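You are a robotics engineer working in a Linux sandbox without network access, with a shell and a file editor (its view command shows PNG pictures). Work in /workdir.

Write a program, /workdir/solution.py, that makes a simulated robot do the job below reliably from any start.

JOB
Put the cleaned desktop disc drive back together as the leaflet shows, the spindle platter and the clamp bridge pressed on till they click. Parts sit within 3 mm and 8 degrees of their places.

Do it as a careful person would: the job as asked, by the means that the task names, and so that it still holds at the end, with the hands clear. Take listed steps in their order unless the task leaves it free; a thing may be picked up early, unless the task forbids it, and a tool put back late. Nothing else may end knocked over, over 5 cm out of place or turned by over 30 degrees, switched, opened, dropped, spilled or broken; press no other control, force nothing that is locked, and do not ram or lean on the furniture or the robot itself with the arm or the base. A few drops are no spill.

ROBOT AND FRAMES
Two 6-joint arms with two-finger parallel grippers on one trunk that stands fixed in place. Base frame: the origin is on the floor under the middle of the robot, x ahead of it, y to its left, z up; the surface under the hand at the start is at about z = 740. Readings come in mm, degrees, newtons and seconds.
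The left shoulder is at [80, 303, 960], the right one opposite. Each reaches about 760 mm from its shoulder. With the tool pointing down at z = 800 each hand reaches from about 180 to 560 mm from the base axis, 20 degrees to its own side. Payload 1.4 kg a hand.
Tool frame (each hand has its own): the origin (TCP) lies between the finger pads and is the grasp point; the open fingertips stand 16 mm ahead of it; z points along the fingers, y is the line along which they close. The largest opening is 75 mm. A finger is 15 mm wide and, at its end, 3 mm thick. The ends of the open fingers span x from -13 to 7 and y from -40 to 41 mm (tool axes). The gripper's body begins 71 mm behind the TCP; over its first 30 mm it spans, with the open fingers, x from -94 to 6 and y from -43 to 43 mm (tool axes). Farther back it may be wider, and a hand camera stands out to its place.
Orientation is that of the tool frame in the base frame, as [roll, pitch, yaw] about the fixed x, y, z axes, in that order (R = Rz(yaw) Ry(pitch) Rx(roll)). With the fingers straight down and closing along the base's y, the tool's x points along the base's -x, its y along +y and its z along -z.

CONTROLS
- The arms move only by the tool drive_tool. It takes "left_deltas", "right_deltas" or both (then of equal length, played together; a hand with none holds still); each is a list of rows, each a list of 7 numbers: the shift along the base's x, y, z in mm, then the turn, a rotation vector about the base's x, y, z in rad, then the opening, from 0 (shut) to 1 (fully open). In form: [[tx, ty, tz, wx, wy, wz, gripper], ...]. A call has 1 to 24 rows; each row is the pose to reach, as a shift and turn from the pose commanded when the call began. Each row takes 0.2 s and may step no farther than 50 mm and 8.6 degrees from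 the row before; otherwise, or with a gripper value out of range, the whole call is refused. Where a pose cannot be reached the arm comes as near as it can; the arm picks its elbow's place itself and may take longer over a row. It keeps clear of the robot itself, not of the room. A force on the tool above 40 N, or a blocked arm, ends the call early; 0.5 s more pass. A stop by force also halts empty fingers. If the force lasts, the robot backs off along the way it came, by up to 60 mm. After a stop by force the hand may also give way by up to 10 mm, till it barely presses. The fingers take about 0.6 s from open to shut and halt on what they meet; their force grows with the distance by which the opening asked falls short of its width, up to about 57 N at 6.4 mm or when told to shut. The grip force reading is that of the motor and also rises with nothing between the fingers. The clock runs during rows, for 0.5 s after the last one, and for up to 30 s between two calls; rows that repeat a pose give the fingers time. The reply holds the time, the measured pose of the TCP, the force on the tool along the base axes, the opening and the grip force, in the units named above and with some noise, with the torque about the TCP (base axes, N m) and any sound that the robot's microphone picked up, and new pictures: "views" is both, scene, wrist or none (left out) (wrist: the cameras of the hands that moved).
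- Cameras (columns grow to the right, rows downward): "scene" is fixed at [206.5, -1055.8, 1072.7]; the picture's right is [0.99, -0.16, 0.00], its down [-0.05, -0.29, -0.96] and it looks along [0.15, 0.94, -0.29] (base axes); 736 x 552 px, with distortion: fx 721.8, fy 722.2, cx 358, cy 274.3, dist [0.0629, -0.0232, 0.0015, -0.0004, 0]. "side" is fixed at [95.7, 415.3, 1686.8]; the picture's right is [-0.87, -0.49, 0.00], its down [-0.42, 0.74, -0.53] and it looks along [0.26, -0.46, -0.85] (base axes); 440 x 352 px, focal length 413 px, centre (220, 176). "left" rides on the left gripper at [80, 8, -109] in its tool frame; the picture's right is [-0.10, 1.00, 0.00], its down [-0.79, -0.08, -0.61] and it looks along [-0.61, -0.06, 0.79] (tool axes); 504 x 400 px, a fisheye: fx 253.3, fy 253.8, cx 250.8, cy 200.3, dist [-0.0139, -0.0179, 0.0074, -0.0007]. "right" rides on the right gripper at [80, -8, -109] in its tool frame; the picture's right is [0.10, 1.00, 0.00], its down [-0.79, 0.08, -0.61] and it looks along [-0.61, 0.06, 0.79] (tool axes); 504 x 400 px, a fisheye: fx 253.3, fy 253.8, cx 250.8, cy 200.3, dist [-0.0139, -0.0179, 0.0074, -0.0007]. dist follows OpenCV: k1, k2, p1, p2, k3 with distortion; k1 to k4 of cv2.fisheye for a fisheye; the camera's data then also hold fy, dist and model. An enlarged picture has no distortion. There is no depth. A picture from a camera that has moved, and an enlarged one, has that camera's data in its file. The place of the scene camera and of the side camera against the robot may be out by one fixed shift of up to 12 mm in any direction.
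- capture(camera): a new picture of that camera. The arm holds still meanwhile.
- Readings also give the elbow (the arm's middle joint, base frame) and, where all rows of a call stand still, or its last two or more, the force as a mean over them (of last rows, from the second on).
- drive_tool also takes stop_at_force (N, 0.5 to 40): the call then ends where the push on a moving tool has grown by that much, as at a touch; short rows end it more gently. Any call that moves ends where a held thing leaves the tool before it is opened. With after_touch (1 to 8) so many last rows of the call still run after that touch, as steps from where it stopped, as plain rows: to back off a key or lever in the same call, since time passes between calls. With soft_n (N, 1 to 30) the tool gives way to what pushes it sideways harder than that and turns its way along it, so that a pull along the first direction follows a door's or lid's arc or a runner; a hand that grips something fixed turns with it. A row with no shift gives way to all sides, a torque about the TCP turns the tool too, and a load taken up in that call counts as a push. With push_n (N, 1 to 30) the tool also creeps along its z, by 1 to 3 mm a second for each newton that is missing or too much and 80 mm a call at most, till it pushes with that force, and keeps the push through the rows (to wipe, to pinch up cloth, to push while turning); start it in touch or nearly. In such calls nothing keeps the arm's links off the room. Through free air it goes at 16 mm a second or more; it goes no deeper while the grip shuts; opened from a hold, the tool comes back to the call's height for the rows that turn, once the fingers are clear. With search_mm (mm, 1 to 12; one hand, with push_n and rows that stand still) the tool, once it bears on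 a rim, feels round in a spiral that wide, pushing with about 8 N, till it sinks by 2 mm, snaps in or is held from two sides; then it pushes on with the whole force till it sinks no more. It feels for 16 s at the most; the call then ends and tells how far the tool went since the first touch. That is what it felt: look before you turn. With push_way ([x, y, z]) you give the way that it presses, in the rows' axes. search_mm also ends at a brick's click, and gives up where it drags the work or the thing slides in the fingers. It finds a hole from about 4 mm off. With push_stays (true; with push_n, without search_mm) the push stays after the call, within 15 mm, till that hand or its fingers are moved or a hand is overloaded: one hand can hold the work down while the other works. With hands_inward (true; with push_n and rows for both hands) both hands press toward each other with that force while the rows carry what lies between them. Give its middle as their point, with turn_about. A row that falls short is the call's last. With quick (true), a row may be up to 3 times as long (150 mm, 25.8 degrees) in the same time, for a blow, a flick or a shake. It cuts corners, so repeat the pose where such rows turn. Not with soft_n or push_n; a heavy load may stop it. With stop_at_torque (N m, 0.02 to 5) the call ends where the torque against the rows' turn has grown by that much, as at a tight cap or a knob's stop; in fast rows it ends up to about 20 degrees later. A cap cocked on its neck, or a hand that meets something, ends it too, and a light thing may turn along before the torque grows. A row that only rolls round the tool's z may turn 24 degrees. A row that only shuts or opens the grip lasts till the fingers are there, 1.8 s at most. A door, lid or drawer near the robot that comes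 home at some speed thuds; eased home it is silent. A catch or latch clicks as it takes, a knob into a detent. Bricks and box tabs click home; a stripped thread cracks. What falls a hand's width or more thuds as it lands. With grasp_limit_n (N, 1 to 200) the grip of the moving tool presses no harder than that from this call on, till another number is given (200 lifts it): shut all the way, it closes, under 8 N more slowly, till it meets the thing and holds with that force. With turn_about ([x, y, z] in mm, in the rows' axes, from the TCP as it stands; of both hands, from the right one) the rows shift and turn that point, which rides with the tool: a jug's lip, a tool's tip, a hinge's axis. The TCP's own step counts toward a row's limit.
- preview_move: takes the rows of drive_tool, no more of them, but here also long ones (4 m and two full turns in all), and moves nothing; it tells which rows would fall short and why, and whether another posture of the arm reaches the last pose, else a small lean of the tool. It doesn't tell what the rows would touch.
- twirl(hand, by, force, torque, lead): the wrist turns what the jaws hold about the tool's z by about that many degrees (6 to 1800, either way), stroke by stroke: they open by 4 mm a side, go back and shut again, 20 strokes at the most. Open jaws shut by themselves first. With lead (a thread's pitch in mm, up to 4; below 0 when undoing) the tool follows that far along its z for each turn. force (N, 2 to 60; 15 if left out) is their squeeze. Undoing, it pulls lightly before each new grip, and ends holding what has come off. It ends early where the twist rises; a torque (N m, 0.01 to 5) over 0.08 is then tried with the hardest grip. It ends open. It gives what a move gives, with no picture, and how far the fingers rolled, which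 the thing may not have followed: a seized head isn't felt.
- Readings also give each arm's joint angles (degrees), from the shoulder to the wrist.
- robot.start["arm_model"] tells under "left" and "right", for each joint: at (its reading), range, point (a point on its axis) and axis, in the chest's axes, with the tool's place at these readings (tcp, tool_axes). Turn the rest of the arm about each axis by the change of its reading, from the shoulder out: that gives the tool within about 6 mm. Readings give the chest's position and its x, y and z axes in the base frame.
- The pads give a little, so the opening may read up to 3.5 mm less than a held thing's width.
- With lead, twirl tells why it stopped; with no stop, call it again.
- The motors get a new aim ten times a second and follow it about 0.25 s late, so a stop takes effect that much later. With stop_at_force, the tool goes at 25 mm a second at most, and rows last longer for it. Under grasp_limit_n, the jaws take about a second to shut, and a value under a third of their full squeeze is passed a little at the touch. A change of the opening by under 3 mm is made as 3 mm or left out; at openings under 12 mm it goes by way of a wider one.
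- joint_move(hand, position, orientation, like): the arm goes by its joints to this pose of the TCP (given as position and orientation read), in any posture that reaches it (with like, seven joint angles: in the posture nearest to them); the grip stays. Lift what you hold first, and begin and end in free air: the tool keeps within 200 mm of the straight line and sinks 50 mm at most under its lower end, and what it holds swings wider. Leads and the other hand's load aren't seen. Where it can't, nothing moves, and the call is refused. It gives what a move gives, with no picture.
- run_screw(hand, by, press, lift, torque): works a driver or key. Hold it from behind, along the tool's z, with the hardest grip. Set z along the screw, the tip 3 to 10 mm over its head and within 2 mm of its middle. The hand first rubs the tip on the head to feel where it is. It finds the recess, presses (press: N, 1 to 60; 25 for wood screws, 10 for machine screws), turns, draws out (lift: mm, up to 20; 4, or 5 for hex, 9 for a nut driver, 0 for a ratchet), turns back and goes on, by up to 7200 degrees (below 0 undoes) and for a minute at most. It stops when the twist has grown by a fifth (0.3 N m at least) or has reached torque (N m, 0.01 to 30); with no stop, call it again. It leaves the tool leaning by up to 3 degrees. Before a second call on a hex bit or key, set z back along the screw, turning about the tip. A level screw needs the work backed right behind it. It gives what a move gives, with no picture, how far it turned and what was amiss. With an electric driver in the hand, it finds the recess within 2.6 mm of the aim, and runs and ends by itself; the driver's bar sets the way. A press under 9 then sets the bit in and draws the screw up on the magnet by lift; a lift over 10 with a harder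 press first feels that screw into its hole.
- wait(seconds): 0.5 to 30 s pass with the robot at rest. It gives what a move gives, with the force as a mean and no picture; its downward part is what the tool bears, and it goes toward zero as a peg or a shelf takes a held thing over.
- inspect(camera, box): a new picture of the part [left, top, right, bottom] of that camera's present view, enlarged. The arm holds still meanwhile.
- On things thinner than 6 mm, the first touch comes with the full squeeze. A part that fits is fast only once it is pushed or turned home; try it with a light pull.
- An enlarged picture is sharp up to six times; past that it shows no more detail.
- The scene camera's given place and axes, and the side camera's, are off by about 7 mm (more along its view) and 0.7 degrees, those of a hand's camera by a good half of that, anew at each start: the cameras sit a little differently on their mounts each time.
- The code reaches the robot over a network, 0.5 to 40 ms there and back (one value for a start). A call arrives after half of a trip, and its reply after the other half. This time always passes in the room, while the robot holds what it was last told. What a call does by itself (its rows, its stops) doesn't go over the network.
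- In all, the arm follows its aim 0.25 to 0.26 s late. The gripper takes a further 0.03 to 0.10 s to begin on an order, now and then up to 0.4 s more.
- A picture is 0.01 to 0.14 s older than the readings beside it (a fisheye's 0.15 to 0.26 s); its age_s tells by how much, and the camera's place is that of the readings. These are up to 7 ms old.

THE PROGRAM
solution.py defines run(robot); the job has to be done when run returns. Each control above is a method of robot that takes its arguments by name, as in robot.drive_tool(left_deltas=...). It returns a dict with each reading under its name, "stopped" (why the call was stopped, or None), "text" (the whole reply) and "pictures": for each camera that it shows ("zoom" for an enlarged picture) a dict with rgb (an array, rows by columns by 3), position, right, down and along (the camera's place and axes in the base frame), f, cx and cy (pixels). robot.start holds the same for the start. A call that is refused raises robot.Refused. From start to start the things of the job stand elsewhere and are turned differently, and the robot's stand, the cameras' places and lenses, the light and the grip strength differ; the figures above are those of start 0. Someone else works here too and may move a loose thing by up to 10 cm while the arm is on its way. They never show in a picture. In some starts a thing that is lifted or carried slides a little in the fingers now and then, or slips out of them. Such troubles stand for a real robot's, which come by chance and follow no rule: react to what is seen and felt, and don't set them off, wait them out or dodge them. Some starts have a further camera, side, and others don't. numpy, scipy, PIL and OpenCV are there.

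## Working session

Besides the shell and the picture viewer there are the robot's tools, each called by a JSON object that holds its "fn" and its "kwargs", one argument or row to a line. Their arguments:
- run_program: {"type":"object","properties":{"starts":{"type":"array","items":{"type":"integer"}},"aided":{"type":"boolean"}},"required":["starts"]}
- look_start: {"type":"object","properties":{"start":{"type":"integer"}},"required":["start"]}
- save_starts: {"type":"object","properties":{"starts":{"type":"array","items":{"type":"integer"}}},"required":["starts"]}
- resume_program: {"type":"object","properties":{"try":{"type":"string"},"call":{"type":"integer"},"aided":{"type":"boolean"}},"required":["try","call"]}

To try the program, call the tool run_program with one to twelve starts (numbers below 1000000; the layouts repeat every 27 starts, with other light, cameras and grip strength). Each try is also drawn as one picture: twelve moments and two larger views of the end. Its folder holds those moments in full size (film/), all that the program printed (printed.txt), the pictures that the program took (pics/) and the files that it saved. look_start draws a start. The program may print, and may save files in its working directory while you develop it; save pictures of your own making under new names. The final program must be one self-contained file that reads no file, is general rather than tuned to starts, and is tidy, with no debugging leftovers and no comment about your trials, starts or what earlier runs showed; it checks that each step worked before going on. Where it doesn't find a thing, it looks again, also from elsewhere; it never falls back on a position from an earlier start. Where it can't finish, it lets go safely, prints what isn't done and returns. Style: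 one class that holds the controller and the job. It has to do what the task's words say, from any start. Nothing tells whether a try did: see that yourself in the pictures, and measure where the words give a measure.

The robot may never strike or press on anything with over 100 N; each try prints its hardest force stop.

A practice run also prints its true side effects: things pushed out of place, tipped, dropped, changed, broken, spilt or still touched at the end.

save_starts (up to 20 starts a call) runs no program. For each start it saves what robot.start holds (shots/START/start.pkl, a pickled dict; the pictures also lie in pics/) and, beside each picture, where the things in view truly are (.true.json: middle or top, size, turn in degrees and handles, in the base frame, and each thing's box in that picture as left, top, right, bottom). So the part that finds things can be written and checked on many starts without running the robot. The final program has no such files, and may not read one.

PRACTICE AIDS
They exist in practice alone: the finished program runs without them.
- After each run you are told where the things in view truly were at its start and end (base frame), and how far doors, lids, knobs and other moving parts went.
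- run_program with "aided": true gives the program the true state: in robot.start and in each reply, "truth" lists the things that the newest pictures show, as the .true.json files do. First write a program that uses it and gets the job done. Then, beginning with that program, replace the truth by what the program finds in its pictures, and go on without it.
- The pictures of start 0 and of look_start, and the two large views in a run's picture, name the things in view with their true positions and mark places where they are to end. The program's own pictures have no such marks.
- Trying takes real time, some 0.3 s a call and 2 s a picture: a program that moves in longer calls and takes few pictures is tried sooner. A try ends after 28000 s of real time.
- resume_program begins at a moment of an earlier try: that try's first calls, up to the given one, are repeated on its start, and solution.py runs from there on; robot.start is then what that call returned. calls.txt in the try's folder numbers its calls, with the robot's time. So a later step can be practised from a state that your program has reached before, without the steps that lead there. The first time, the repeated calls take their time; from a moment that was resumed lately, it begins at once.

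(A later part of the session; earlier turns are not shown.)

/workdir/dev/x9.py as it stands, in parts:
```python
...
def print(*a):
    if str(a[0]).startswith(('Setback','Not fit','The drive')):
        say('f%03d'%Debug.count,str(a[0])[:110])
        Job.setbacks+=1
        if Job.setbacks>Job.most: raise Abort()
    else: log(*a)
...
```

View /workdir/view/a.png

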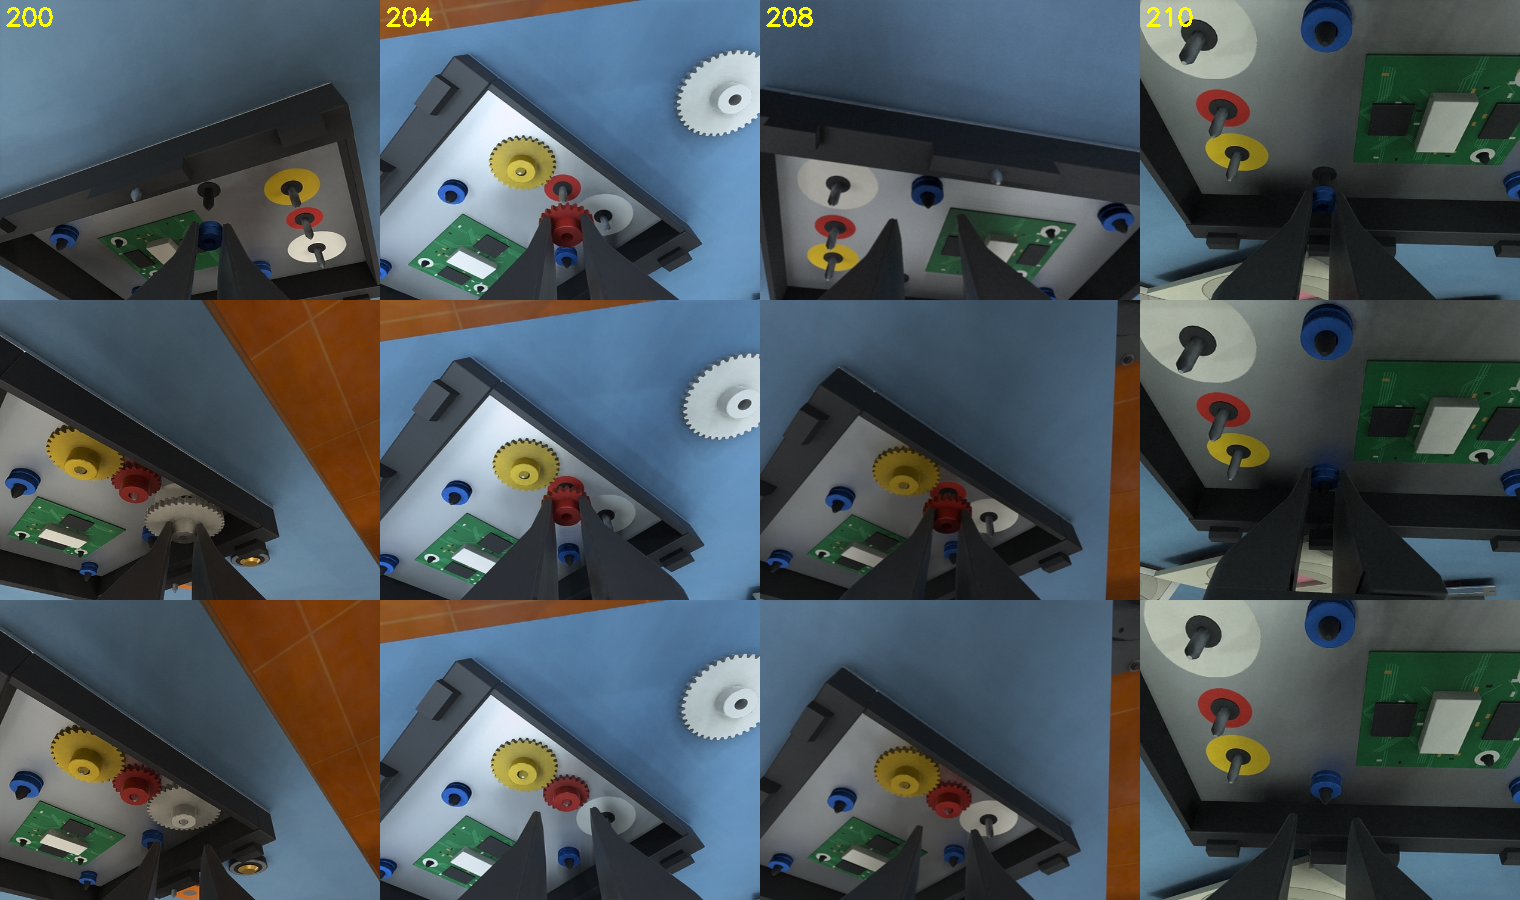

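{"fn": "run_program", "kwargs": {
  "starts": [212,213,214,215,216,217,218,219,220,221,222,223]
}}

```text
start 212: the program ran to its end; ended at 677 s after 652 calls; force stops 0; side effects: none; picture: runs/054_start212/film.png
truly, at the start (base frame, mm): drive chassis middle [346.0, 173.0, 762.0], turned -94.0 degrees; controller board middle [576.0, -174.0, 753.0], turned -91.0 degrees; rubber damper middle [287.0, -71.0, 744.0], turned 110.0 degrees; rubber damper middle [349.0, 37.0, 744.0], turned 32.0 degrees; rubber damper middle [422.0, -213.0, 744.0], turned -28.0 degrees; rubber damper middle [360.0, -141.0, 744.0], turned -76.0 degrees; motor deck middle [521.0, -42.0, 756.0], turned -82.0 degrees; laser pickup middle [298.0, 22.0, 745.0], turned 123.0 degrees; large gear middle [521.0, 100.0, 747.0], turned 171.0 degrees; small gear middle [399.0, -129.0, 747.0], turned -111.0 degrees; medium gear middle [690.0, -171.0, 747.0], turned 99.0 degrees; disc loader middle [482.0, 346.0, 756.0], turned -94.0 degrees; clamp disc middle [502.0, 206.0, 746.0], turned -133.0 degrees; spindle platter middle [290.0, -286.0, 745.0], turned -38.0 degrees; clamp bridge middle [459.0, 515.0, 753.0], turned 19.0 degrees; flat return box left lid wing middle [361.0, -597.0, 741.0], turned to 0.0 degrees (shut 90.0, open 0.0)
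truly, at the end (base frame, mm): drive chassis middle [346.0, 173.0, 762.0], turned -94.0 degrees; controller board middle [366.0, 172.0, 748.0], turned -94.0 degrees; rubber damper middle [411.0, 207.0, 748.0], turned 66.0 degrees; rubber damper middle [406.0, 131.0, 748.0], turned -16.0 degrees; rubber damper middle [322.0, 137.0, 748.0], turned 20.0 degrees; rubber damper middle [327.0, 213.0, 748.0], turned -97.0 degrees; motor deck middle [365.0, 172.0, 761.0], turned -94.0 degrees; laser pickup middle [383.0, 171.0, 760.0], turned -94.0 degrees; large gear middle [291.0, 209.0, 751.0], turned 148.0 degrees; small gear middle [288.0, 179.0, 751.0], turned -121.0 degrees; medium gear middle [286.0, 154.0, 751.0], turned 138.0 degrees; disc loader middle [343.0, 173.0, 769.0], turned -94.0 degrees; clamp disc middle [338.0, 174.0, 781.0], turned -143.0 degrees; spindle platter middle [338.0, 174.0, 768.0], turned 13.0 degrees; clamp bridge middle [338.0, 174.0, 781.0], turned -94.0 degrees; antistatic pad middle [486.0, 345.0, 747.0], turned -94.0 degrees
truly, parts that move: flat return box left lid wing turns from 90 (shut) to 0 (open) degrees: 0 at the start, 0 to 0 on the way, 0 at the end; flat return box lid flap turns from 90 (shut) to 0 (open) degrees: 0 at the start, 0 to 0 on the way, 0 at the end
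Setback: the damper is not where it should be.
The drive is assembled.

start 213: the program ran to its end; ended at 717 s after 693 calls; force stops 0; side effects: none; picture: runs/054_start213/film.png
truly, at the start (base frame, mm): drive chassis middle [353.0, 172.0, 762.0], turned 96.0 degrees; controller board middle [595.0, -201.0, 753.0], turned -87.0 degrees; rubber damper middle [293.0, -225.0, 744.0], turned -85.0 degrees; rubber damper middle [504.0, 120.0, 744.0], turned 68.0 degrees; rubber damper middle [530.0, 86.0, 744.0], turned -107.0 degrees; rubber damper middle [290.0, -80.0, 744.0], turned -42.0 degrees; motor deck middle [543.0, -52.0, 758.0], turned 6.0 degrees; laser pickup middle [486.0, -241.0, 745.0], turned -67.0 degrees; large gear middle [369.0, -122.0, 747.0], turned 159.0 degrees; small gear middle [436.0, -221.0, 747.0], turned 96.0 degrees; medium gear middle [659.0, -149.0, 747.0], turned 101.0 degrees; disc loader middle [536.0, 360.0, 756.0], turned -101.0 degrees; clamp disc middle [522.0, 179.0, 746.0], turned -168.0 degrees; spindle platter middle [410.0, 21.0, 745.0], turned 131.0 degrees; clamp bridge middle [580.0, 517.0, 753.0], turned -8.0 degrees; flat return box left lid wing middle [361.0, -597.0, 741.0], turned to 0.0 degrees (shut 90.0, open 0.0)
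truly, at the end (base frame, mm): drive chassis middle [380.0, 25.0, 762.0], turned -20.0 degrees; controller board middle [386.0, 44.0, 748.0], turned -20.0 degrees; rubber damper middle [337.0, 17.0, 748.0], turned -91.0 degrees; rubber damper middle [365.0, 97.0, 748.0], turned -62.0 degrees; rubber damper middle [407.0, -8.0, 748.0], turned -101.0 degrees; rubber damper middle [437.0, 71.0, 748.0], turned 8.0 degrees; motor deck middle [386.0, 43.0, 761.0], turned -20.0 degrees; laser pickup middle [392.0, 59.0, 760.0], turned -20.0 degrees; large gear middle [329.0, -18.0, 751.0], turned 174.0 degrees; small gear middle [358.0, -29.0, 751.0], turned 76.0 degrees; medium gear middle [382.0, -37.0, 751.0], turned 129.0 degrees; disc loader middle [378.0, 21.0, 769.0], turned -20.0 degrees; clamp disc middle [378.0, 18.0, 781.0], turned 63.0 degrees; spindle platter middle [377.0, 18.0, 768.0], turned 133.0 degrees; clamp bridge middle [377.0, 18.0, 781.0], turned -20.0 degrees; flat return box lid flap middle [468.0, -507.0, 741.0], turned to 0.0 degrees (shut 90.0, open 0.0)
truly, parts that move: flat return box left lid wing turns from 90 (shut) to 0 (open) degrees: 0 at the start, 0 to 0 on the way, 0 at the end; flat return box lid flap turns from 90 (shut) to 0 (open) degrees: 0 at the start, 0 to 0 on the way, 0 at the end
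Setback: the damper is not where it should be.
Setback: the yellow gear does not sit in its place.
The drive is assembled.

start 214: the program ran to its end; ended at 656 s after 632 calls; force stops 0; side effects: none; picture: runs/054_start214/film.png
truly, at the start (base frame, mm): drive chassis middle [515.0, -62.0, 762.0], turned 23.0 degrees; controller board middle [516.0, -409.0, 753.0], turned -91.0 degrees; rubber damper middle [375.0, -143.0, 744.0], turned 121.0 degrees; rubber damper middle [284.0, -30.0, 744.0], turned 19.0 degrees; rubber damper middle [416.0, -380.0, 744.0], turned -159.0 degrees; rubber damper middle [479.0, -355.0, 744.0], turned 35.0 degrees; motor deck middle [492.0, -267.0, 758.0], turned -94.0 degrees; laser pickup middle [509.0, -536.0, 745.0], turned -48.0 degrees; large gear middle [325.0, -345.0, 747.0], turned 115.0 degrees; small gear middle [352.0, -85.0, 747.0], turned 127.0 degrees; medium gear middle [358.0, -33.0, 747.0], turned -119.0 degrees; disc loader middle [473.0, 135.0, 756.0], turned -90.0 degrees; clamp disc middle [331.0, 27.0, 746.0], turned -112.0 degrees; spindle platter middle [318.0, -409.0, 745.0], turned -116.0 degrees; clamp bridge middle [560.0, 284.0, 753.0], turned -34.0 degrees; antistatic pad middle [477.0, 135.0, 747.0], turned -90.0 degrees
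truly, at the end (base frame, mm): drive chassis middle [489.0, -69.0, 762.0], turned -21.0 degrees; controller board middle [496.0, -50.0, 748.0], turned -21.0 degrees; rubber damper middle [516.0, -103.0, 748.0], turned -89.0 degrees; rubber damper middle [546.0, -24.0, 748.0], turned 0.0 degrees; rubber damper middle [446.0, -76.0, 748.0], turned -131.0 degrees; rubber damper middle [476.0, 3.0, 748.0], turned 9.0 degrees; motor deck middle [495.0, -50.0, 761.0], turned -21.0 degrees; laser pickup middle [501.0, -34.0, 760.0], turned -21.0 degrees; large gear middle [438.0, -111.0, 751.0], turned 130.0 degrees; small gear middle [467.0, -122.0, 751.0], turned 79.0 degrees; medium gear middle [491.0, -131.0, 751.0], turned -152.0 degrees; disc loader middle [488.0, -72.0, 769.0], turned -21.0 degrees; clamp disc middle [486.0, -76.0, 781.0], turned -109.0 degrees; spindle platter middle [486.0, -76.0, 768.0], turned -124.0 degrees; clamp bridge middle [486.0, -76.0, 781.0], turned -21.0 degrees; antistatic pad middle [516.0, -409.0, 744.0], turned -91.0 degrees
The drive is assembled.

start 215: the program ran to its end; ended at 651 s after 627 calls; force stops 0; side effects: none; picture: runs/054_start215/film.png
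truly, at the start (base frame, mm): drive chassis middle [461.0, 25.0, 762.0], turned 100.0 degrees; controller board middle [538.0, -316.0, 753.0], turned -99.0 degrees; rubber damper middle [259.0, -220.0, 744.0], turned -137.0 degrees; rubber damper middle [343.0, 24.0, 744.0], turned 94.0 degrees; rubber damper middle [307.0, -63.0, 744.0], turned -99.0 degrees; rubber damper middle [306.0, -488.0, 744.0], turned -45.0 degrees; motor deck middle [461.0, -198.0, 758.0], turned -156.0 degrees; laser pickup middle [422.0, -310.0, 745.0], turned 94.0 degrees; large gear middle [359.0, -201.0, 747.0], turned -87.0 degrees; small gear middle [323.0, -360.0, 747.0], turned 41.0 degrees; medium gear middle [576.0, -162.0, 747.0], turned 106.0 degrees; disc loader middle [456.0, 215.0, 756.0], turned -87.0 degrees; clamp disc middle [251.0, 47.0, 746.0], turned 107.0 degrees; spindle platter middle [524.0, -100.0, 745.0], turned -144.0 degrees; clamp bridge middle [526.0, 359.0, 753.0], turned -18.0 degrees; antistatic pad middle [493.0, -185.0, 745.0], turned -90.0 degrees
truly, at the end (base frame, mm): drive chassis middle [433.0, -18.0, 762.0], turned -21.0 degrees; controller board middle [440.0, 1.0, 748.0], turned -21.0 degrees; rubber damper middle [390.0, -25.0, 748.0], turned 46.0 degrees; rubber damper middle [491.0, 27.0, 748.0], turned -62.0 degrees; motor deck middle [440.0, 0.0, 761.0], turned -21.0 degrees; laser pickup middle [446.0, 17.0, 760.0], turned -21.0 degrees; large gear middle [383.0, -61.0, 751.0], turned -60.0 degrees; small gear middle [411.0, -72.0, 751.0], turned 56.0 degrees; medium gear middle [435.0, -81.0, 751.0], turned 121.0 degrees; disc loader middle [432.0, -23.0, 769.0], turned -21.0 degrees; clamp disc middle [430.0, -25.0, 781.0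], turned 123.0 degrees; spindle platter middle [430.0, -25.0, 768.0], turned -141.0 degrees; clamp bridge middle [431.0, -26.0, 781.0], turned -21.0 degrees; antistatic pad middle [526.0, 359.0, 744.0], turned -108.0 degrees; antistatic pad middle [460.0, 215.0, 747.0], turned -87.0 degrees; antistatic pad middle [538.0, -316.0, 744.0], turned -99.0 degrees
truly, parts that move: flat return box lid flap turns from 90 (shut) to 0 (open) degrees: 0 at the start, 0 to 0 on the way, 0 at the end
The drive is assembled.

start 216: the program ran to its end; ended at 632 s after 643 calls; force stops 0; side effects: none; picture: runs/054_start216/film.png
truly, at the start (base frame, mm): drive chassis middle [431.0, -151.0, 762.0], turned 79.0 degrees; controller board middle [617.0, -401.0, 753.0], turned -82.0 degrees; rubber damper middle [494.0, -271.0, 744.0], turned 115.0 degrees; rubber damper middle [366.0, -303.0, 744.0], turned 124.0 degrees; rubber damper middle [464.0, -381.0, 744.0], turned 77.0 degrees; rubber damper middle [500.0, -430.0, 744.0], turned 104.0 degrees; motor deck middle [611.0, -218.0, 754.0], turned -176.0 degrees; laser pickup middle [511.0, -492.0, 745.0], turned 56.0 degrees; large gear middle [366.0, -463.0, 747.0], turned 48.0 degrees; small gear middle [335.0, -559.0, 747.0], turned 113.0 degrees; medium gear middle [654.0, -317.0, 747.0], turned 146.0 degrees; disc loader middle [478.0, 85.0, 756.0], turned -70.0 degrees; clamp disc middle [300.0, -9.0, 746.0], turned 24.0 degrees; spindle platter middle [317.0, -280.0, 745.0], turned 51.0 degrees; clamp bridge middle [506.0, 284.0, 753.0], turned -36.0 degrees; antistatic pad middle [482.0, 86.0, 747.0], turned -70.0 degrees
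truly, at the end (base frame, mm): drive chassis middle [432.0, -151.0, 762.0], turned 79.0 degrees; controller board middle [412.0, -148.0, 748.0], turned 79.0 degrees; rubber damper middle [446.0, -193.0, 748.0], turned -171.0 degrees; rubber damper middle [460.0, -118.0, 748.0], turned 30.0 degrees; rubber damper middle [364.0, -177.0, 748.0], turned -142.0 degrees; motor deck middle [413.0, -148.0, 761.0], turned 79.0 degrees; laser pickup middle [394.0, -144.0, 760.0], turned 79.0 degrees; large gear middle [483.0, -194.0, 751.0], turned 67.0 degrees; medium gear middle [494.0, -139.0, 751.0], turned 177.0 degrees; disc loader middle [436.0, -152.0, 769.0], turned 79.0 degrees; clamp disc middle [440.0, -153.0, 781.0], turned -29.0 degrees; spindle platter middle [439.0, -153.0, 768.0], turned 70.0 degrees; clamp bridge middle [440.0, -153.0, 781.0], turned -101.0 degrees; antistatic pad middle [506.0, 284.0, 744.0], turned -126.0 degrees; antistatic pad middle [553.0, -283.0, 745.0], turned -89.0 degrees; antistatic pad middle [617.0, -401.0, 744.0], turned -82.0 degrees
truly, parts that move: flat return box lid flap turns from 90 (shut) to 0 (open) degrees: 0 at the start, 0 to 0 on the way, 0 at the end
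The drive is assembled.

start 217: the program ran to its end; ended at 833 s after 789 calls; force stops 0; side effects: none; picture: runs/054_start217/film.png
truly, at the start (base frame, mm): drive chassis middle [585.0, -37.0, 762.0], turned 173.0 degrees; controller board middle [475.0, -360.0, 753.0], turned -107.0 degrees; rubber damper middle [465.0, -58.0, 744.0], turned 169.0 degrees; rubber damper middle [450.0, -288.0, 744.0], turned -173.0 degrees; rubber damper middle [495.0, -465.0, 745.0], turned 114.0 degrees; rubber damper middle [611.0, -176.0, 744.0], turned -84.0 degrees; motor deck middle [514.0, -496.0, 754.0], turned 107.0 degrees; laser pickup middle [425.0, -188.0, 745.0], turned 105.0 degrees; large gear middle [392.0, -4.0, 747.0], turned -38.0 degrees; small gear middle [387.0, -481.0, 747.0], turned -54.0 degrees; medium gear middle [348.0, -207.0, 747.0], turned 116.0 degrees; disc loader middle [552.0, 180.0, 756.0], turned -89.0 degrees; clamp disc middle [429.0, 163.0, 746.0], turned 166.0 degrees; spindle platter middle [744.0, -285.0, 745.0], turned 61.0 degrees; clamp bridge middle [451.0, 320.0, 753.0], turned -18.0 degrees; antistatic pad middle [451.0, 320.0, 744.0], turned -108.0 degrees
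truly, at the end (base frame, mm): drive chassis middle [396.0, -23.0, 762.0], turned 179.0 degrees; controller board middle [396.0, -43.0, 748.0], turned 179.0 degrees; rubber damper middle [434.0, -2.0, 748.0], turned -99.0 degrees; motor deck middle [396.0, -42.0, 761.0], turned 179.0 degrees; laser pickup middle [395.0, -61.0, 760.0], turned 179.0 degrees; large gear middle [429.0, 35.0, 751.0], turned -4.0 degrees; medium gear middle [372.0, 35.0, 751.0], turned 100.0 degrees; disc loader middle [396.0, -19.0, 769.0], turned 179.0 degrees; clamp disc middle [397.0, -16.0, 781.0], turned 106.0 degrees; spindle platter middle [396.0, -15.0, 768.0], turned 96.0 degrees; clamp bridge middle [396.0, -15.0, 781.0], turned -1.0 degrees; antistatic pad middle [451.0, 320.0, 744.0], turned -108.0 degrees; antistatic pad middle [475.0, -360.0, 744.0], turned -108.0 degrees; antistatic pad middle [556.0, 180.0, 747.0], turned -89.0 degrees; antistatic pad middle [593.0, -235.0, 745.0], turned -90.0 degrees; flat return box lid flap middle [518.0, -707.0, 741.0], turned to 0.0 degrees (shut 90.0, open 0.0)
truly, parts that move: flat return box lid flap turns from 90 (shut) to 0 (open) degrees: 0 at the start, 0 to 0 on the way, 0 at the end
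The drive is assembled.

start 218: the program ran to its end; ended at 652 s after 638 calls; force stops 0; side effects: none; picture: runs/054_start218/film.png
truly, at the start (base frame, mm): drive chassis middle [517.0, -28.0, 762.0], turned -1.0 degrees; controller board middle [618.0, -300.0, 753.0], turned -82.0 degrees; rubber damper middle [290.0, -219.0, 744.0], turned 95.0 degrees; rubber damper middle [444.0, -290.0, 744.0], turned 43.0 degrees; rubber damper middle [357.0, -270.0, 744.0], turned -159.0 degrees; rubber damper middle [655.0, -246.0, 744.0], turned -172.0 degrees; motor deck middle [316.0, -34.0, 748.0], turned 83.0 degrees; laser pickup middle [399.0, -201.0, 745.0], turned -74.0 degrees; large gear middle [329.0, -453.0, 747.0], turned 16.0 degrees; small gear middle [493.0, -321.0, 747.0], turned -143.0 degrees; medium gear middle [468.0, -159.0, 747.0], turned 115.0 degrees; disc loader middle [465.0, 193.0, 756.0], turned -80.0 degrees; clamp disc middle [310.0, 60.0, 746.0], turned -104.0 degrees; spindle platter middle [532.0, -467.0, 745.0], turned -29.0 degrees; clamp bridge middle [481.0, 372.0, 753.0], turned -13.0 degrees; antistatic pad middle [469.0, 193.0, 747.0], turned -80.0 degrees
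truly, at the end (base frame, mm): drive chassis middle [398.0, -24.0, 762.0], turned -120.0 degrees; controller board middle [416.0, -34.0, 748.0], turned -120.0 degrees; rubber damper middle [398.0, 20.0, 748.0], turned 42.0 degrees; rubber damper middle [433.0, -88.0, 748.0], turned 139.0 degrees; rubber damper middle [471.0, -22.0, 748.0], turned -117.0 degrees; motor deck middle [415.0, -34.0, 761.0], turned -120.0 degrees; laser pickup middle [430.0, -43.0, 760.0], turned -120.0 degrees; large gear middle [364.0, 33.0, 751.0], turned 99.0 degrees; small gear middle [349.0, 7.0, 751.0], turned -85.0 degrees; medium gear middle [336.0, -15.0, 751.0], turned 140.0 degrees; disc loader middle [394.0, -22.0, 769.0], turned -120.0 degrees; clamp disc middle [391.0, -19.0, 781.0], turned 125.0 degrees; spindle platter middle [391.0, -21.0, 768.0], turned 31.0 degrees; clamp bridge middle [391.0, -20.0, 781.0], turned -120.0 degrees; antistatic pad middle [481.0, 372.0, 744.0], turned -103.0 degrees; antistatic pad middle [469.0, 193.0, 747.0], turned -80.0 degrees
truly, parts that move: flat return box lid flap turns from 90 (shut) to 0 (open) degrees: 0 at the start, 0 to 0 on the way, 0 at the end
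Setback: the damper was not gripped well.
The drive is assembled.

start 219: the program ran to its end; ended at 663 s after 638 calls; force stops 0; side effects: none; picture: runs/054_start219/film.png
truly, at the start (base frame, mm): drive chassis middle [464.0, 74.0, 762.0], turned -95.0 degrees; controller board middle [551.0, -214.0, 753.0], turned -77.0 degrees; rubber damper middle [579.0, 74.0, 744.0], turned -55.0 degrees; rubber damper middle [456.0, -291.0, 744.0], turned 45.0 degrees; rubber damper middle [302.0, 74.0, 744.0], turned -43.0 degrees; rubber damper middle [543.0, -397.0, 744.0], turned -41.0 degrees; motor deck middle [385.0, -384.0, 748.0], turned 142.0 degrees; laser pickup middle [388.0, -225.0, 745.0], turned 97.0 degrees; large gear middle [531.0, -62.0, 747.0], turned 45.0 degrees; small gear middle [320.0, -120.0, 747.0], turned 47.0 degrees; medium gear middle [470.0, -231.0, 747.0], turned 41.0 degrees; disc loader middle [484.0, 280.0, 756.0], turned -86.0 degrees; clamp disc middle [312.0, 306.0, 746.0], turned -67.0 degrees; spindle platter middle [648.0, -289.0, 745.0], turned 32.0 degrees; clamp bridge middle [501.0, 413.0, 753.0], turned -7.0 degrees; antistatic pad middle [501.0, 413.0, 744.0], turned -97.0 degrees
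truly, at the end (base frame, mm): drive chassis middle [380.0, -5.0, 762.0], turned -60.0 degrees; controller board middle [398.0, 4.0, 748.0], turned -59.0 degrees; rubber damper middle [414.0, 58.0, 748.0], turned 150.0 degrees; rubber damper middle [452.0, -7.0, 748.0], turned -45.0 degrees; rubber damper middle [341.0, 16.0, 748.0], turned -131.0 degrees; motor deck middle [396.0, 4.0, 761.0], turned -59.0 degrees; laser pickup middle [412.0, 13.0, 760.0], turned -60.0 degrees; large gear middle [313.0, -7.0, 751.0], turned 165.0 degrees; small gear middle [328.0, -33.0, 751.0], turned 31.0 degrees; medium gear middle [342.0, -56.0, 751.0], turned 79.0 degrees; disc loader middle [377.0, -7.0, 769.0], turned -60.0 degrees; clamp disc middle [373.0, -10.0, 781.0], turned -43.0 degrees; spindle platter middle [373.0, -10.0, 768.0], turned 80.0 degrees; clamp bridge middle [373.0, -9.0, 781.0], turned -60.0 degrees; antistatic pad middle [501.0, 413.0, 744.0], turned -97.0 degrees; antistatic pad middle [488.0, 280.0, 747.0], turned -86.0 degrees
truly, parts that move: flat return box lid flap turns from 90 (shut) to 0 (open) degrees: 0 at the start, 0 to 0 on the way, 0 at the end
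The drive is assembled.

start 220: the program ran to its end; ended at 717 s after 664 calls; force stops 0; side effects: none; picture: runs/054_start220/film.png
truly, at the start (base frame, mm): drive chassis middle [423.0, 60.0, 762.0], turned 121.0 degrees; controller board middle [556.0, -219.0, 753.0], turned -112.0 degrees; rubber damper middle [397.0, 306.0, 744.0], turned 60.0 degrees; rubber damper middle [656.0, -299.0, 744.0], turned -87.0 degrees; rubber damper middle [646.0, 142.0, 744.0], turned -144.0 degrees; rubber damper middle [350.0, -222.0, 744.0], turned 103.0 degrees; motor deck middle [627.0, 34.0, 748.0], turned 141.0 degrees; laser pickup middle [475.0, -94.0, 745.0], turned -123.0 degrees; large gear middle [440.0, -222.0, 747.0], turned -14.0 degrees; small gear middle [678.0, -75.0, 747.0], turned -124.0 degrees; medium gear middle [353.0, -129.0, 747.0], turned -52.0 degrees; disc loader middle [537.0, 305.0, 756.0], turned -102.0 degrees; clamp disc middle [421.0, 453.0, 746.0], turned -97.0 degrees; spindle platter middle [423.0, -327.0, 745.0], turned 92.0 degrees; clamp bridge middle [546.0, 439.0, 753.0], turned -3.0 degrees; antistatic pad middle [541.0, 305.0, 747.0], turned -102.0 degrees
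truly, at the end (base frame, mm): drive chassis middle [423.0, 60.0, 762.0], turned 121.0 degrees; controller board middle [407.0, 50.0, 748.0], turned 121.0 degrees; rubber damper middle [350.0, 61.0, 748.0], turned 37.0 degrees; rubber damper middle [461.0, 39.0, 748.0], turned -63.0 degrees; rubber damper middle [390.0, -5.0, 748.0], turned 123.0 degrees; motor deck middle [407.0, 51.0, 761.0], turned 121.0 degrees; laser pickup middle [391.0, 41.0, 760.0], turned 121.0 degrees; large gear middle [490.0, 63.0, 751.0], turned 11.0 degrees; small gear middle [474.0, 89.0, 751.0], turned -107.0 degrees; medium gear middle [461.0, 111.0, 751.0], turned 56.0 degrees; disc loader middle [427.0, 62.0, 769.0], turned 121.0 degrees; clamp disc middle [431.0, 64.0, 781.0], turned -94.0 degrees; spindle platter middle [431.0, 65.0, 768.0], turned 34.0 degrees; clamp bridge middle [430.0, 65.0, 781.0], turned -59.0 degrees; antistatic pad middle [546.0, 439.0, 744.0], turned -93.0 degrees; antistatic pad middle [541.0, 305.0, 747.0], turned -102.0 degrees
truly, parts that move: flat return box left lid wing turns from 90 (shut) to 0 (open) degrees: 0 at the start, 0 to 0 on the way, 0 at the end; flat return box lid flap turns from 90 (shut) to 0 (open) degrees: 0 at the start, 0 to 0 on the way, 0 at the end
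The drive is assembled.

start 221: the program ran to its end; ended at 724 s after 666 calls; force stops 0; side effects: none; picture: runs/054_start221/film.png
truly, at the start (base frame, mm): drive chassis middle [486.0, 135.0, 762.0], turned 94.0 degrees; controller board middle [498.0, -215.0, 753.0], turned -90.0 degrees; rubber damper middle [428.0, -235.0, 744.0], turned 154.0 degrees; rubber damper middle [391.0, 14.0, 744.0], turned -122.0 degrees; rubber damper middle [243.0, 182.0, 744.0], turned -2.0 degrees; rubber damper middle [299.0, 97.0, 744.0], turned 73.0 degrees; motor deck middle [503.0, -107.0, 758.0], turned -24.0 degrees; laser pickup middle [496.0, -349.0, 745.0], turned 13.0 degrees; large gear middle [391.0, -335.0, 747.0], turned -100.0 degrees; small gear middle [246.0, -79.0, 747.0], turned -91.0 degrees; medium gear middle [333.0, -211.0, 747.0], turned 144.0 degrees; disc loader middle [421.0, 304.0, 756.0], turned -96.0 degrees; clamp disc middle [337.0, -10.0, 746.0], turned 15.0 degrees; spindle platter middle [277.0, -26.0, 745.0], turned 143.0 degrees; clamp bridge middle [403.0, 475.0, 753.0], turned -24.0 degrees; antistatic pad middle [425.0, 304.0, 747.0], turned -96.0 degrees
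truly, at the end (base frame, mm): drive chassis middle [396.0, 45.0, 762.0], turned -20.0 degrees; controller board middle [403.0, 63.0, 748.0], turned -20.0 degrees; rubber damper middle [453.0, 89.0, 748.0], turned -177.0 degrees; rubber damper middle [424.0, 10.0, 748.0], turned -53.0 degrees; rubber damper middle [353.0, 37.0, 748.0], turned 33.0 degrees; rubber damper middle [382.0, 116.0, 748.0], turned 117.0 degrees; motor deck middle [403.0, 63.0, 761.0], turned -21.0 degrees; laser pickup middle [409.0, 80.0, 760.0], turned -21.0 degrees; large gear middle [346.0, 1.0, 751.0], turned -43.0 degrees; small gear middle [374.0, -9.0, 751.0], turned -87.0 degrees; medium gear middle [399.0, -18.0, 751.0], turned 176.0 degrees; disc loader middle [395.0, 41.0, 769.0], turned -20.0 degrees; clamp disc middle [394.0, 38.0, 781.0], turned 30.0 degrees; spindle platter middle [393.0, 37.0, 768.0], turned -169.0 degrees; clamp bridge middle [394.0, 37.0, 781.0], turned -20.0 degrees; antistatic pad middle [404.0, 475.0, 744.0], turned -114.0 degrees
The drive is assembled.

start 222: the program ran to its end; ended at 942 s after 842 calls; force stops 0; side effects: none; picture: runs/054_start222/film.png
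truly, at the start (base frame, mm): drive chassis middle [482.0, -40.0, 762.0], turned -97.0 degrees; controller board middle [553.0, -331.0, 753.0], turned -88.0 degrees; rubber damper middle [653.0, -182.0, 744.0], turned 145.0 degrees; rubber damper middle [686.0, -234.0, 744.0], turned 166.0 degrees; rubber damper middle [412.0, -215.0, 744.0], turned -22.0 degrees; rubber damper middle [769.0, -236.0, 744.0], turned 58.0 degrees; motor deck middle [468.0, -479.0, 748.0], turned -162.0 degrees; laser pickup middle [335.0, -180.0, 745.0], turned 90.0 degrees; large gear middle [672.0, -8.0, 747.0], turned -4.0 degrees; small gear middle [502.0, -184.0, 747.0], turned 26.0 degrees; medium gear middle [379.0, -319.0, 747.0], turned 93.0 degrees; disc loader middle [571.0, 147.0, 756.0], turned -72.0 degrees; clamp disc middle [343.0, -51.0, 746.0], turned 124.0 degrees; spindle platter middle [687.0, -417.0, 745.0], turned -99.0 degrees; clamp bridge middle [664.0, 284.0, 753.0], turned -3.0 degrees; antistatic pad middle [575.0, 149.0, 747.0], turned -72.0 degrees
truly, at the end (base frame, mm): drive chassis middle [436.0, 10.0, 762.0], turned -141.0 degrees; controller board middle [448.0, -5.0, 748.0], turned -141.0 degrees; rubber damper middle [451.0, 51.0, 748.0], turned -172.0 degrees; rubber damper middle [504.0, -14.0, 748.0], turned 3.0 degrees; motor deck middle [447.0, -5.0, 761.0], turned -141.0 degrees; laser pickup middle [459.0, -19.0, 760.0], turned -141.0 degrees; large gear middle [424.0, 76.0, 751.0], turned -10.0 degrees; small gear middle [400.0, 56.0, 751.0], turned 67.0 degrees; medium gear middle [380.0, 40.0, 751.0], turned 146.0 degrees; disc loader middle [434.0, 13.0, 769.0], turned -141.0 degrees; clamp disc middle [432.0, 16.0, 781.0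], turned 115.0 degrees; spindle platter middle [430.0, 16.0, 768.0], turned -60.0 degrees; clamp bridge middle [431.0, 16.0, 781.0], turned 39.0 degrees; antistatic pad middle [553.0, -331.0, 744.0], turned -88.0 degrees; antistatic pad middle [590.0, -236.0, 745.0], turned -90.0 degrees; antistatic pad middle [575.0, 149.0, 747.0], turned -72.0 degrees
Setback: the damper is not where it should be.
Setback: the bridge has slid in the fingers.
The drive is assembled.

start 223: the program ran to its end; ended at 701 s after 668 calls; force stops 0; side effects: none; picture: runs/054_start223/film.png
truly, at the start (base frame, mm): drive chassis middle [532.0, -9.0, 762.0], turned 171.0 degrees; controller board middle [414.0, -244.0, 753.0], turned -61.0 degrees; rubber damper middle [293.0, -141.0, 744.0], turned 59.0 degrees; rubber damper middle [435.0, -447.0, 744.0], turned -11.0 degrees; rubber damper middle [271.0, -98.0, 744.0], turned -87.0 degrees; rubber damper middle [640.0, -333.0, 744.0], turned 50.0 degrees; motor deck middle [405.0, -358.0, 748.0], turned -166.0 degrees; laser pickup middle [309.0, -371.0, 745.0], turned 3.0 degrees; large gear middle [400.0, -19.0, 747.0], turned -33.0 degrees; small gear middle [384.0, -75.0, 747.0], turned 21.0 degrees; medium gear middle [315.0, -89.0, 747.0], turned -166.0 degrees; disc loader middle [425.0, 204.0, 756.0], turned -78.0 degrees; clamp disc middle [274.0, 215.0, 746.0], turned 46.0 degrees; spindle platter middle [463.0, -148.0, 745.0], turned -101.0 degrees; clamp bridge middle [603.0, 351.0, 753.0], turned -6.0 degrees; antistatic pad middle [429.0, 205.0, 747.0], turned -78.0 degrees
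truly, at the end (base frame, mm): drive chassis middle [381.0, 29.0, 762.0], turned -100.0 degrees; controller board middle [401.0, 26.0, 748.0], turned -100.0 degrees; rubber damper middle [448.0, 55.0, 748.0], turned 74.0 degrees; rubber damper middle [435.0, -20.0, 748.0], turned 157.0 degrees; rubber damper middle [365.0, 71.0, 748.0], turned -92.0 degrees; rubber damper middle [352.0, -4.0, 748.0], turned 133.0 degrees; motor deck middle [399.0, 26.0, 761.0], turned -100.0 degrees; laser pickup middle [417.0, 22.0, 760.0], turned -100.0 degrees; large gear middle [329.0, 71.0, 751.0], turned 11.0 degrees; small gear middle [324.0, 41.0, 751.0], turned 64.0 degrees; medium gear middle [319.0, 16.0, 751.0], turned -157.0 degrees; disc loader middle [377.0, 29.0, 769.0], turned -100.0 degrees; clamp disc middle [373.0, 30.0, 781.0], turned 66.0 degrees; spindle platter middle [373.0, 30.0, 768.0], turned -45.0 degrees; clamp bridge middle [373.0, 31.0, 781.0], turned -100.0 degrees; antistatic pad middle [414.0, -244.0, 744.0], turned -61.0 degrees
Setback: the deck is not where it should be.
Setback: the pickup does not sit in its place.
The drive is assembled.
```

```bash
cd /workdir && export OMP_NUM_THREADS=1 OPENBLAS_NUM_THREADS=1 && python3 - <<'E'
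import re
s=open('dev/chk053.py').read()
new='''R={
212:([(346,173,-94),(366,172,-94),(365,172,-94),(383,171,-94),(291,209),(288,179),(286,154),(343,173,-94),(338,174),(338,174),(338,174,-94)],[(411,207),(406,131),(322,137),(327,213)]),
213:([(380,25,-20),(386,44,-20),(386,43,-20),(392,59,-20),(329,-18),(358,-29),(382,-37),(378,21,-20),(378,18),(377,18),(377,18,-20)],[(337,17),(365,97),(407,-8),(437,71)]),
214:([(489,-69,-21),(496,-50,-21),(495,-50,-21),(501,-34,-21),(438,-111),(467,-122),(491,-131),(488,-72,-21),(486,-76),(486,-76),(486,-76,-21)],[(516,-103),(546,-24),(446,-76),(476,3)]),
215:([(433,-18,-21),(440,1,-21),(440,0,-21),(446,17,-21),(383,-61),(411,-72),(435,-81),(432,-23,-21),(430,-25),(430,-25),(431,-26,-21)],[(390,-25),(491,27)]),
216:([(432,-151,79),(412,-148,79),(413,-148,79),(394,-144,79),(483,-194),(np.nan,np.nan),(494,-139),(436,-152,79),(440,-153),(439,-153),(440,-153,-101)],[(446,-193),(460,-118),(364,-177)]),
217:([(396,-23,179),(396,-43,179),(396,-42,179),(395,-61,179),(429,35),(np.nan,np.nan),(372,35),(396,-19,179),(397,-16),(396,-15),(396,-15,-1)],[(434,-2)]),
218:([(398,-24,-120),(416,-34,-120),(415,-34,-120),(430,-43,-120),(364,33),(349,7),(336,-15),(394,-22,-120),(391,-19),(391,-21),(391,-20,-120)],[(398,20),(433,-88),(471,-22)]),
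219:([(380,-5,-60),(398,4,-59),(396,4,-59),(412,13,-60),(313,-7),(328,-33),(342,-56),(377,-7,-60),(373,-10),(373,-10),(373,-9,-60)],[(414,58),(452,-7),(341,16)]),
220:([(423,60,121),(407,50,121),(407,51,121),(391,41,121),(490,63),(474,89),(461,111),(427,62,121),(431,64),(431,65),(430,65,-59)],[(350,61),(461,39),(390,-5)]),
221:([(396,45,-20),(403,63,-20),(403,63,-21),(409,80,-21),(346,1),(374,-9),(399,-18),(395,41,-20),(394,38),(393,37),(394,37,-20)],[(453,89),(424,10),(353,37),(382,116)]),
222:([(436,10,-141),(448,-5,-141),(447,-5,-141),(459,-19,-141),(424,76),(400,56),(380,40),(434,13,-141),(432,16),(430,16),(431,16,39)],[(451,51),(504,-14)]),
223:([(381,29,-100),(401,26,-100),(399,26,-100),(417,22,-100),(329,71),(324,41),(319,16),(377,29,-100),(373,30),(373,30),(373,31,-100)],[(448,55),(435,-20),(365,71),(352,-4)]),
}
'''
a=s.index('R={');b=s.index('W=[')
exec(s[:a]+new+s[b:])
E
cat > dev/four.py <<'E'
import cv2,glob,sys,numpy as np
run=sys.argv[1];rows=[]
for s in sys.argv[2:]:
    fs=sorted(glob.glob(f'runs/{run}_start{s}/pics/*_zoom.png'),key=lambda f:int(f.split('/')[-1].split('_')[0]))
    c=[]
    for f in fs[int(len(fs)*.4):int(len(fs)*.88)]:
        im=cv2.imread(f);h=cv2.cvtColor(cv2.GaussianBlur(im,(0,0),1.5),cv2.COLOR_BGR2HSV)
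        m=((h[...,0]>100)&(h[...,0]<125)&(h[...,1]>135)&(h[...,2]>40)).astype(np.uint8)
        n,l,st,_=cv2.connectedComponentsWithStats(cv2.morphologyEx(m,cv2.MORPH_CLOSE,np.ones((9,9),np.uint8)))
        k=((st[1:,4]>60)&(st[1:,4]<6000)).sum()
        g=((h[...,0]>50)&(h[...,0]<90)&(h[...,1]>70)).mean()
        if g>0.006 and k>=2:c.append(f)
    pick=[c[int(len(c)*q)] for q in (.6,.8,.99)]
    print(s,len(c),[x.split('/')[-1] for x in pick])
    ims=[cv2.resize(cv2.imread(f),(260,208),interpolation=cv2.INTER_AREA) for f in pick]
    cv2.putText(ims[0],s,(5,25),0,0.8,(0,255,255),2)
    rows.append(np.vstack(ims))
cv2.imwrite('view/a.png',np.hstack(rows))
E
timeout 400 python3 dev/four.py 054 215 216 217 218 219 220 222
```

```text
212 [0.4 0.3 0.6 0.6 0.3 1.  1.  0.4 0.4 0.4] [0.7 0.8 0.7 0.6] 0
213 [0.9 0.5 1.2 1.2 0.3 1.  0.7 0.9 0.6 0.6] [0.4 0.9 1.4 0.7] 0
214 [0.4 1.5 1.4 0.8 0.8 0.8 0.9 0.5 0.5 0.5] [0.6 1.  0.4 0.6] 0
215 [0.4 0.3 0.4 0.7 0.9 0.5 1.3 0.5 0.5 1. ] [0.4 0.8] 0
216 [0.9 0.7 1.5 0.5 nan 0.7 0.2 0.5 1.  0.5] [0.6 0.9 0.5] 0
217 [0.3 0.3 0.9 0.6 nan 1.1 0.1 1.3 0.1 0.1] [0.5] 0
218 [0.7 0.7 0.5 0.4 0.4 0.8 0.5 1.  1.  0.1] [0.1 0.3 0.3] 0
219 [1.2 0.7 0.6 1.  1.1 1.2 0.5 1.  1.  0.1] [1.1 0.7 1.3] 1
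220 [1.2 0.8 0.2 1.  0.9 0.9 0.6 1.1 1.4 0.9] [0.5 0.5 0.8] 0
221 [0.8 0.5 0.3 0.5 0.3 0.4 0.4 0.9 0.5 0.9] [1.3 1.3 0.4 0.6] 1
222 [0.8 1.  0.4 0.9 1.1 0.8 0.5 1.1 1.  0.2] [0.7 0.6] 0
223 [0.6 0.8 0.8 0.6 0.2 0.9 0.7 0.4 0.4 0.6] [0.9 0.9 1.2 1. ] 0
215 29 ['338_zoom.png', '386_zoom.png', '441_zoom.png']
216 29 ['373_zoom.png', '413_zoom.png', '538_zoom.png']
217 25 ['541_zoom.png', '576_zoom.png', '596_zoom.png']
218 29 ['379_zoom.png', '419_zoom.png', '454_zoom.png']
219 27 ['349_zoom.png', '403_zoom.png', '438_zoom.png']
220 22 ['436_zoom.png', '460_zoom.png', '487_zoom.png']
222 28 ['553_zoom.png', '591_zoom.png', '647_zoom.png']
```

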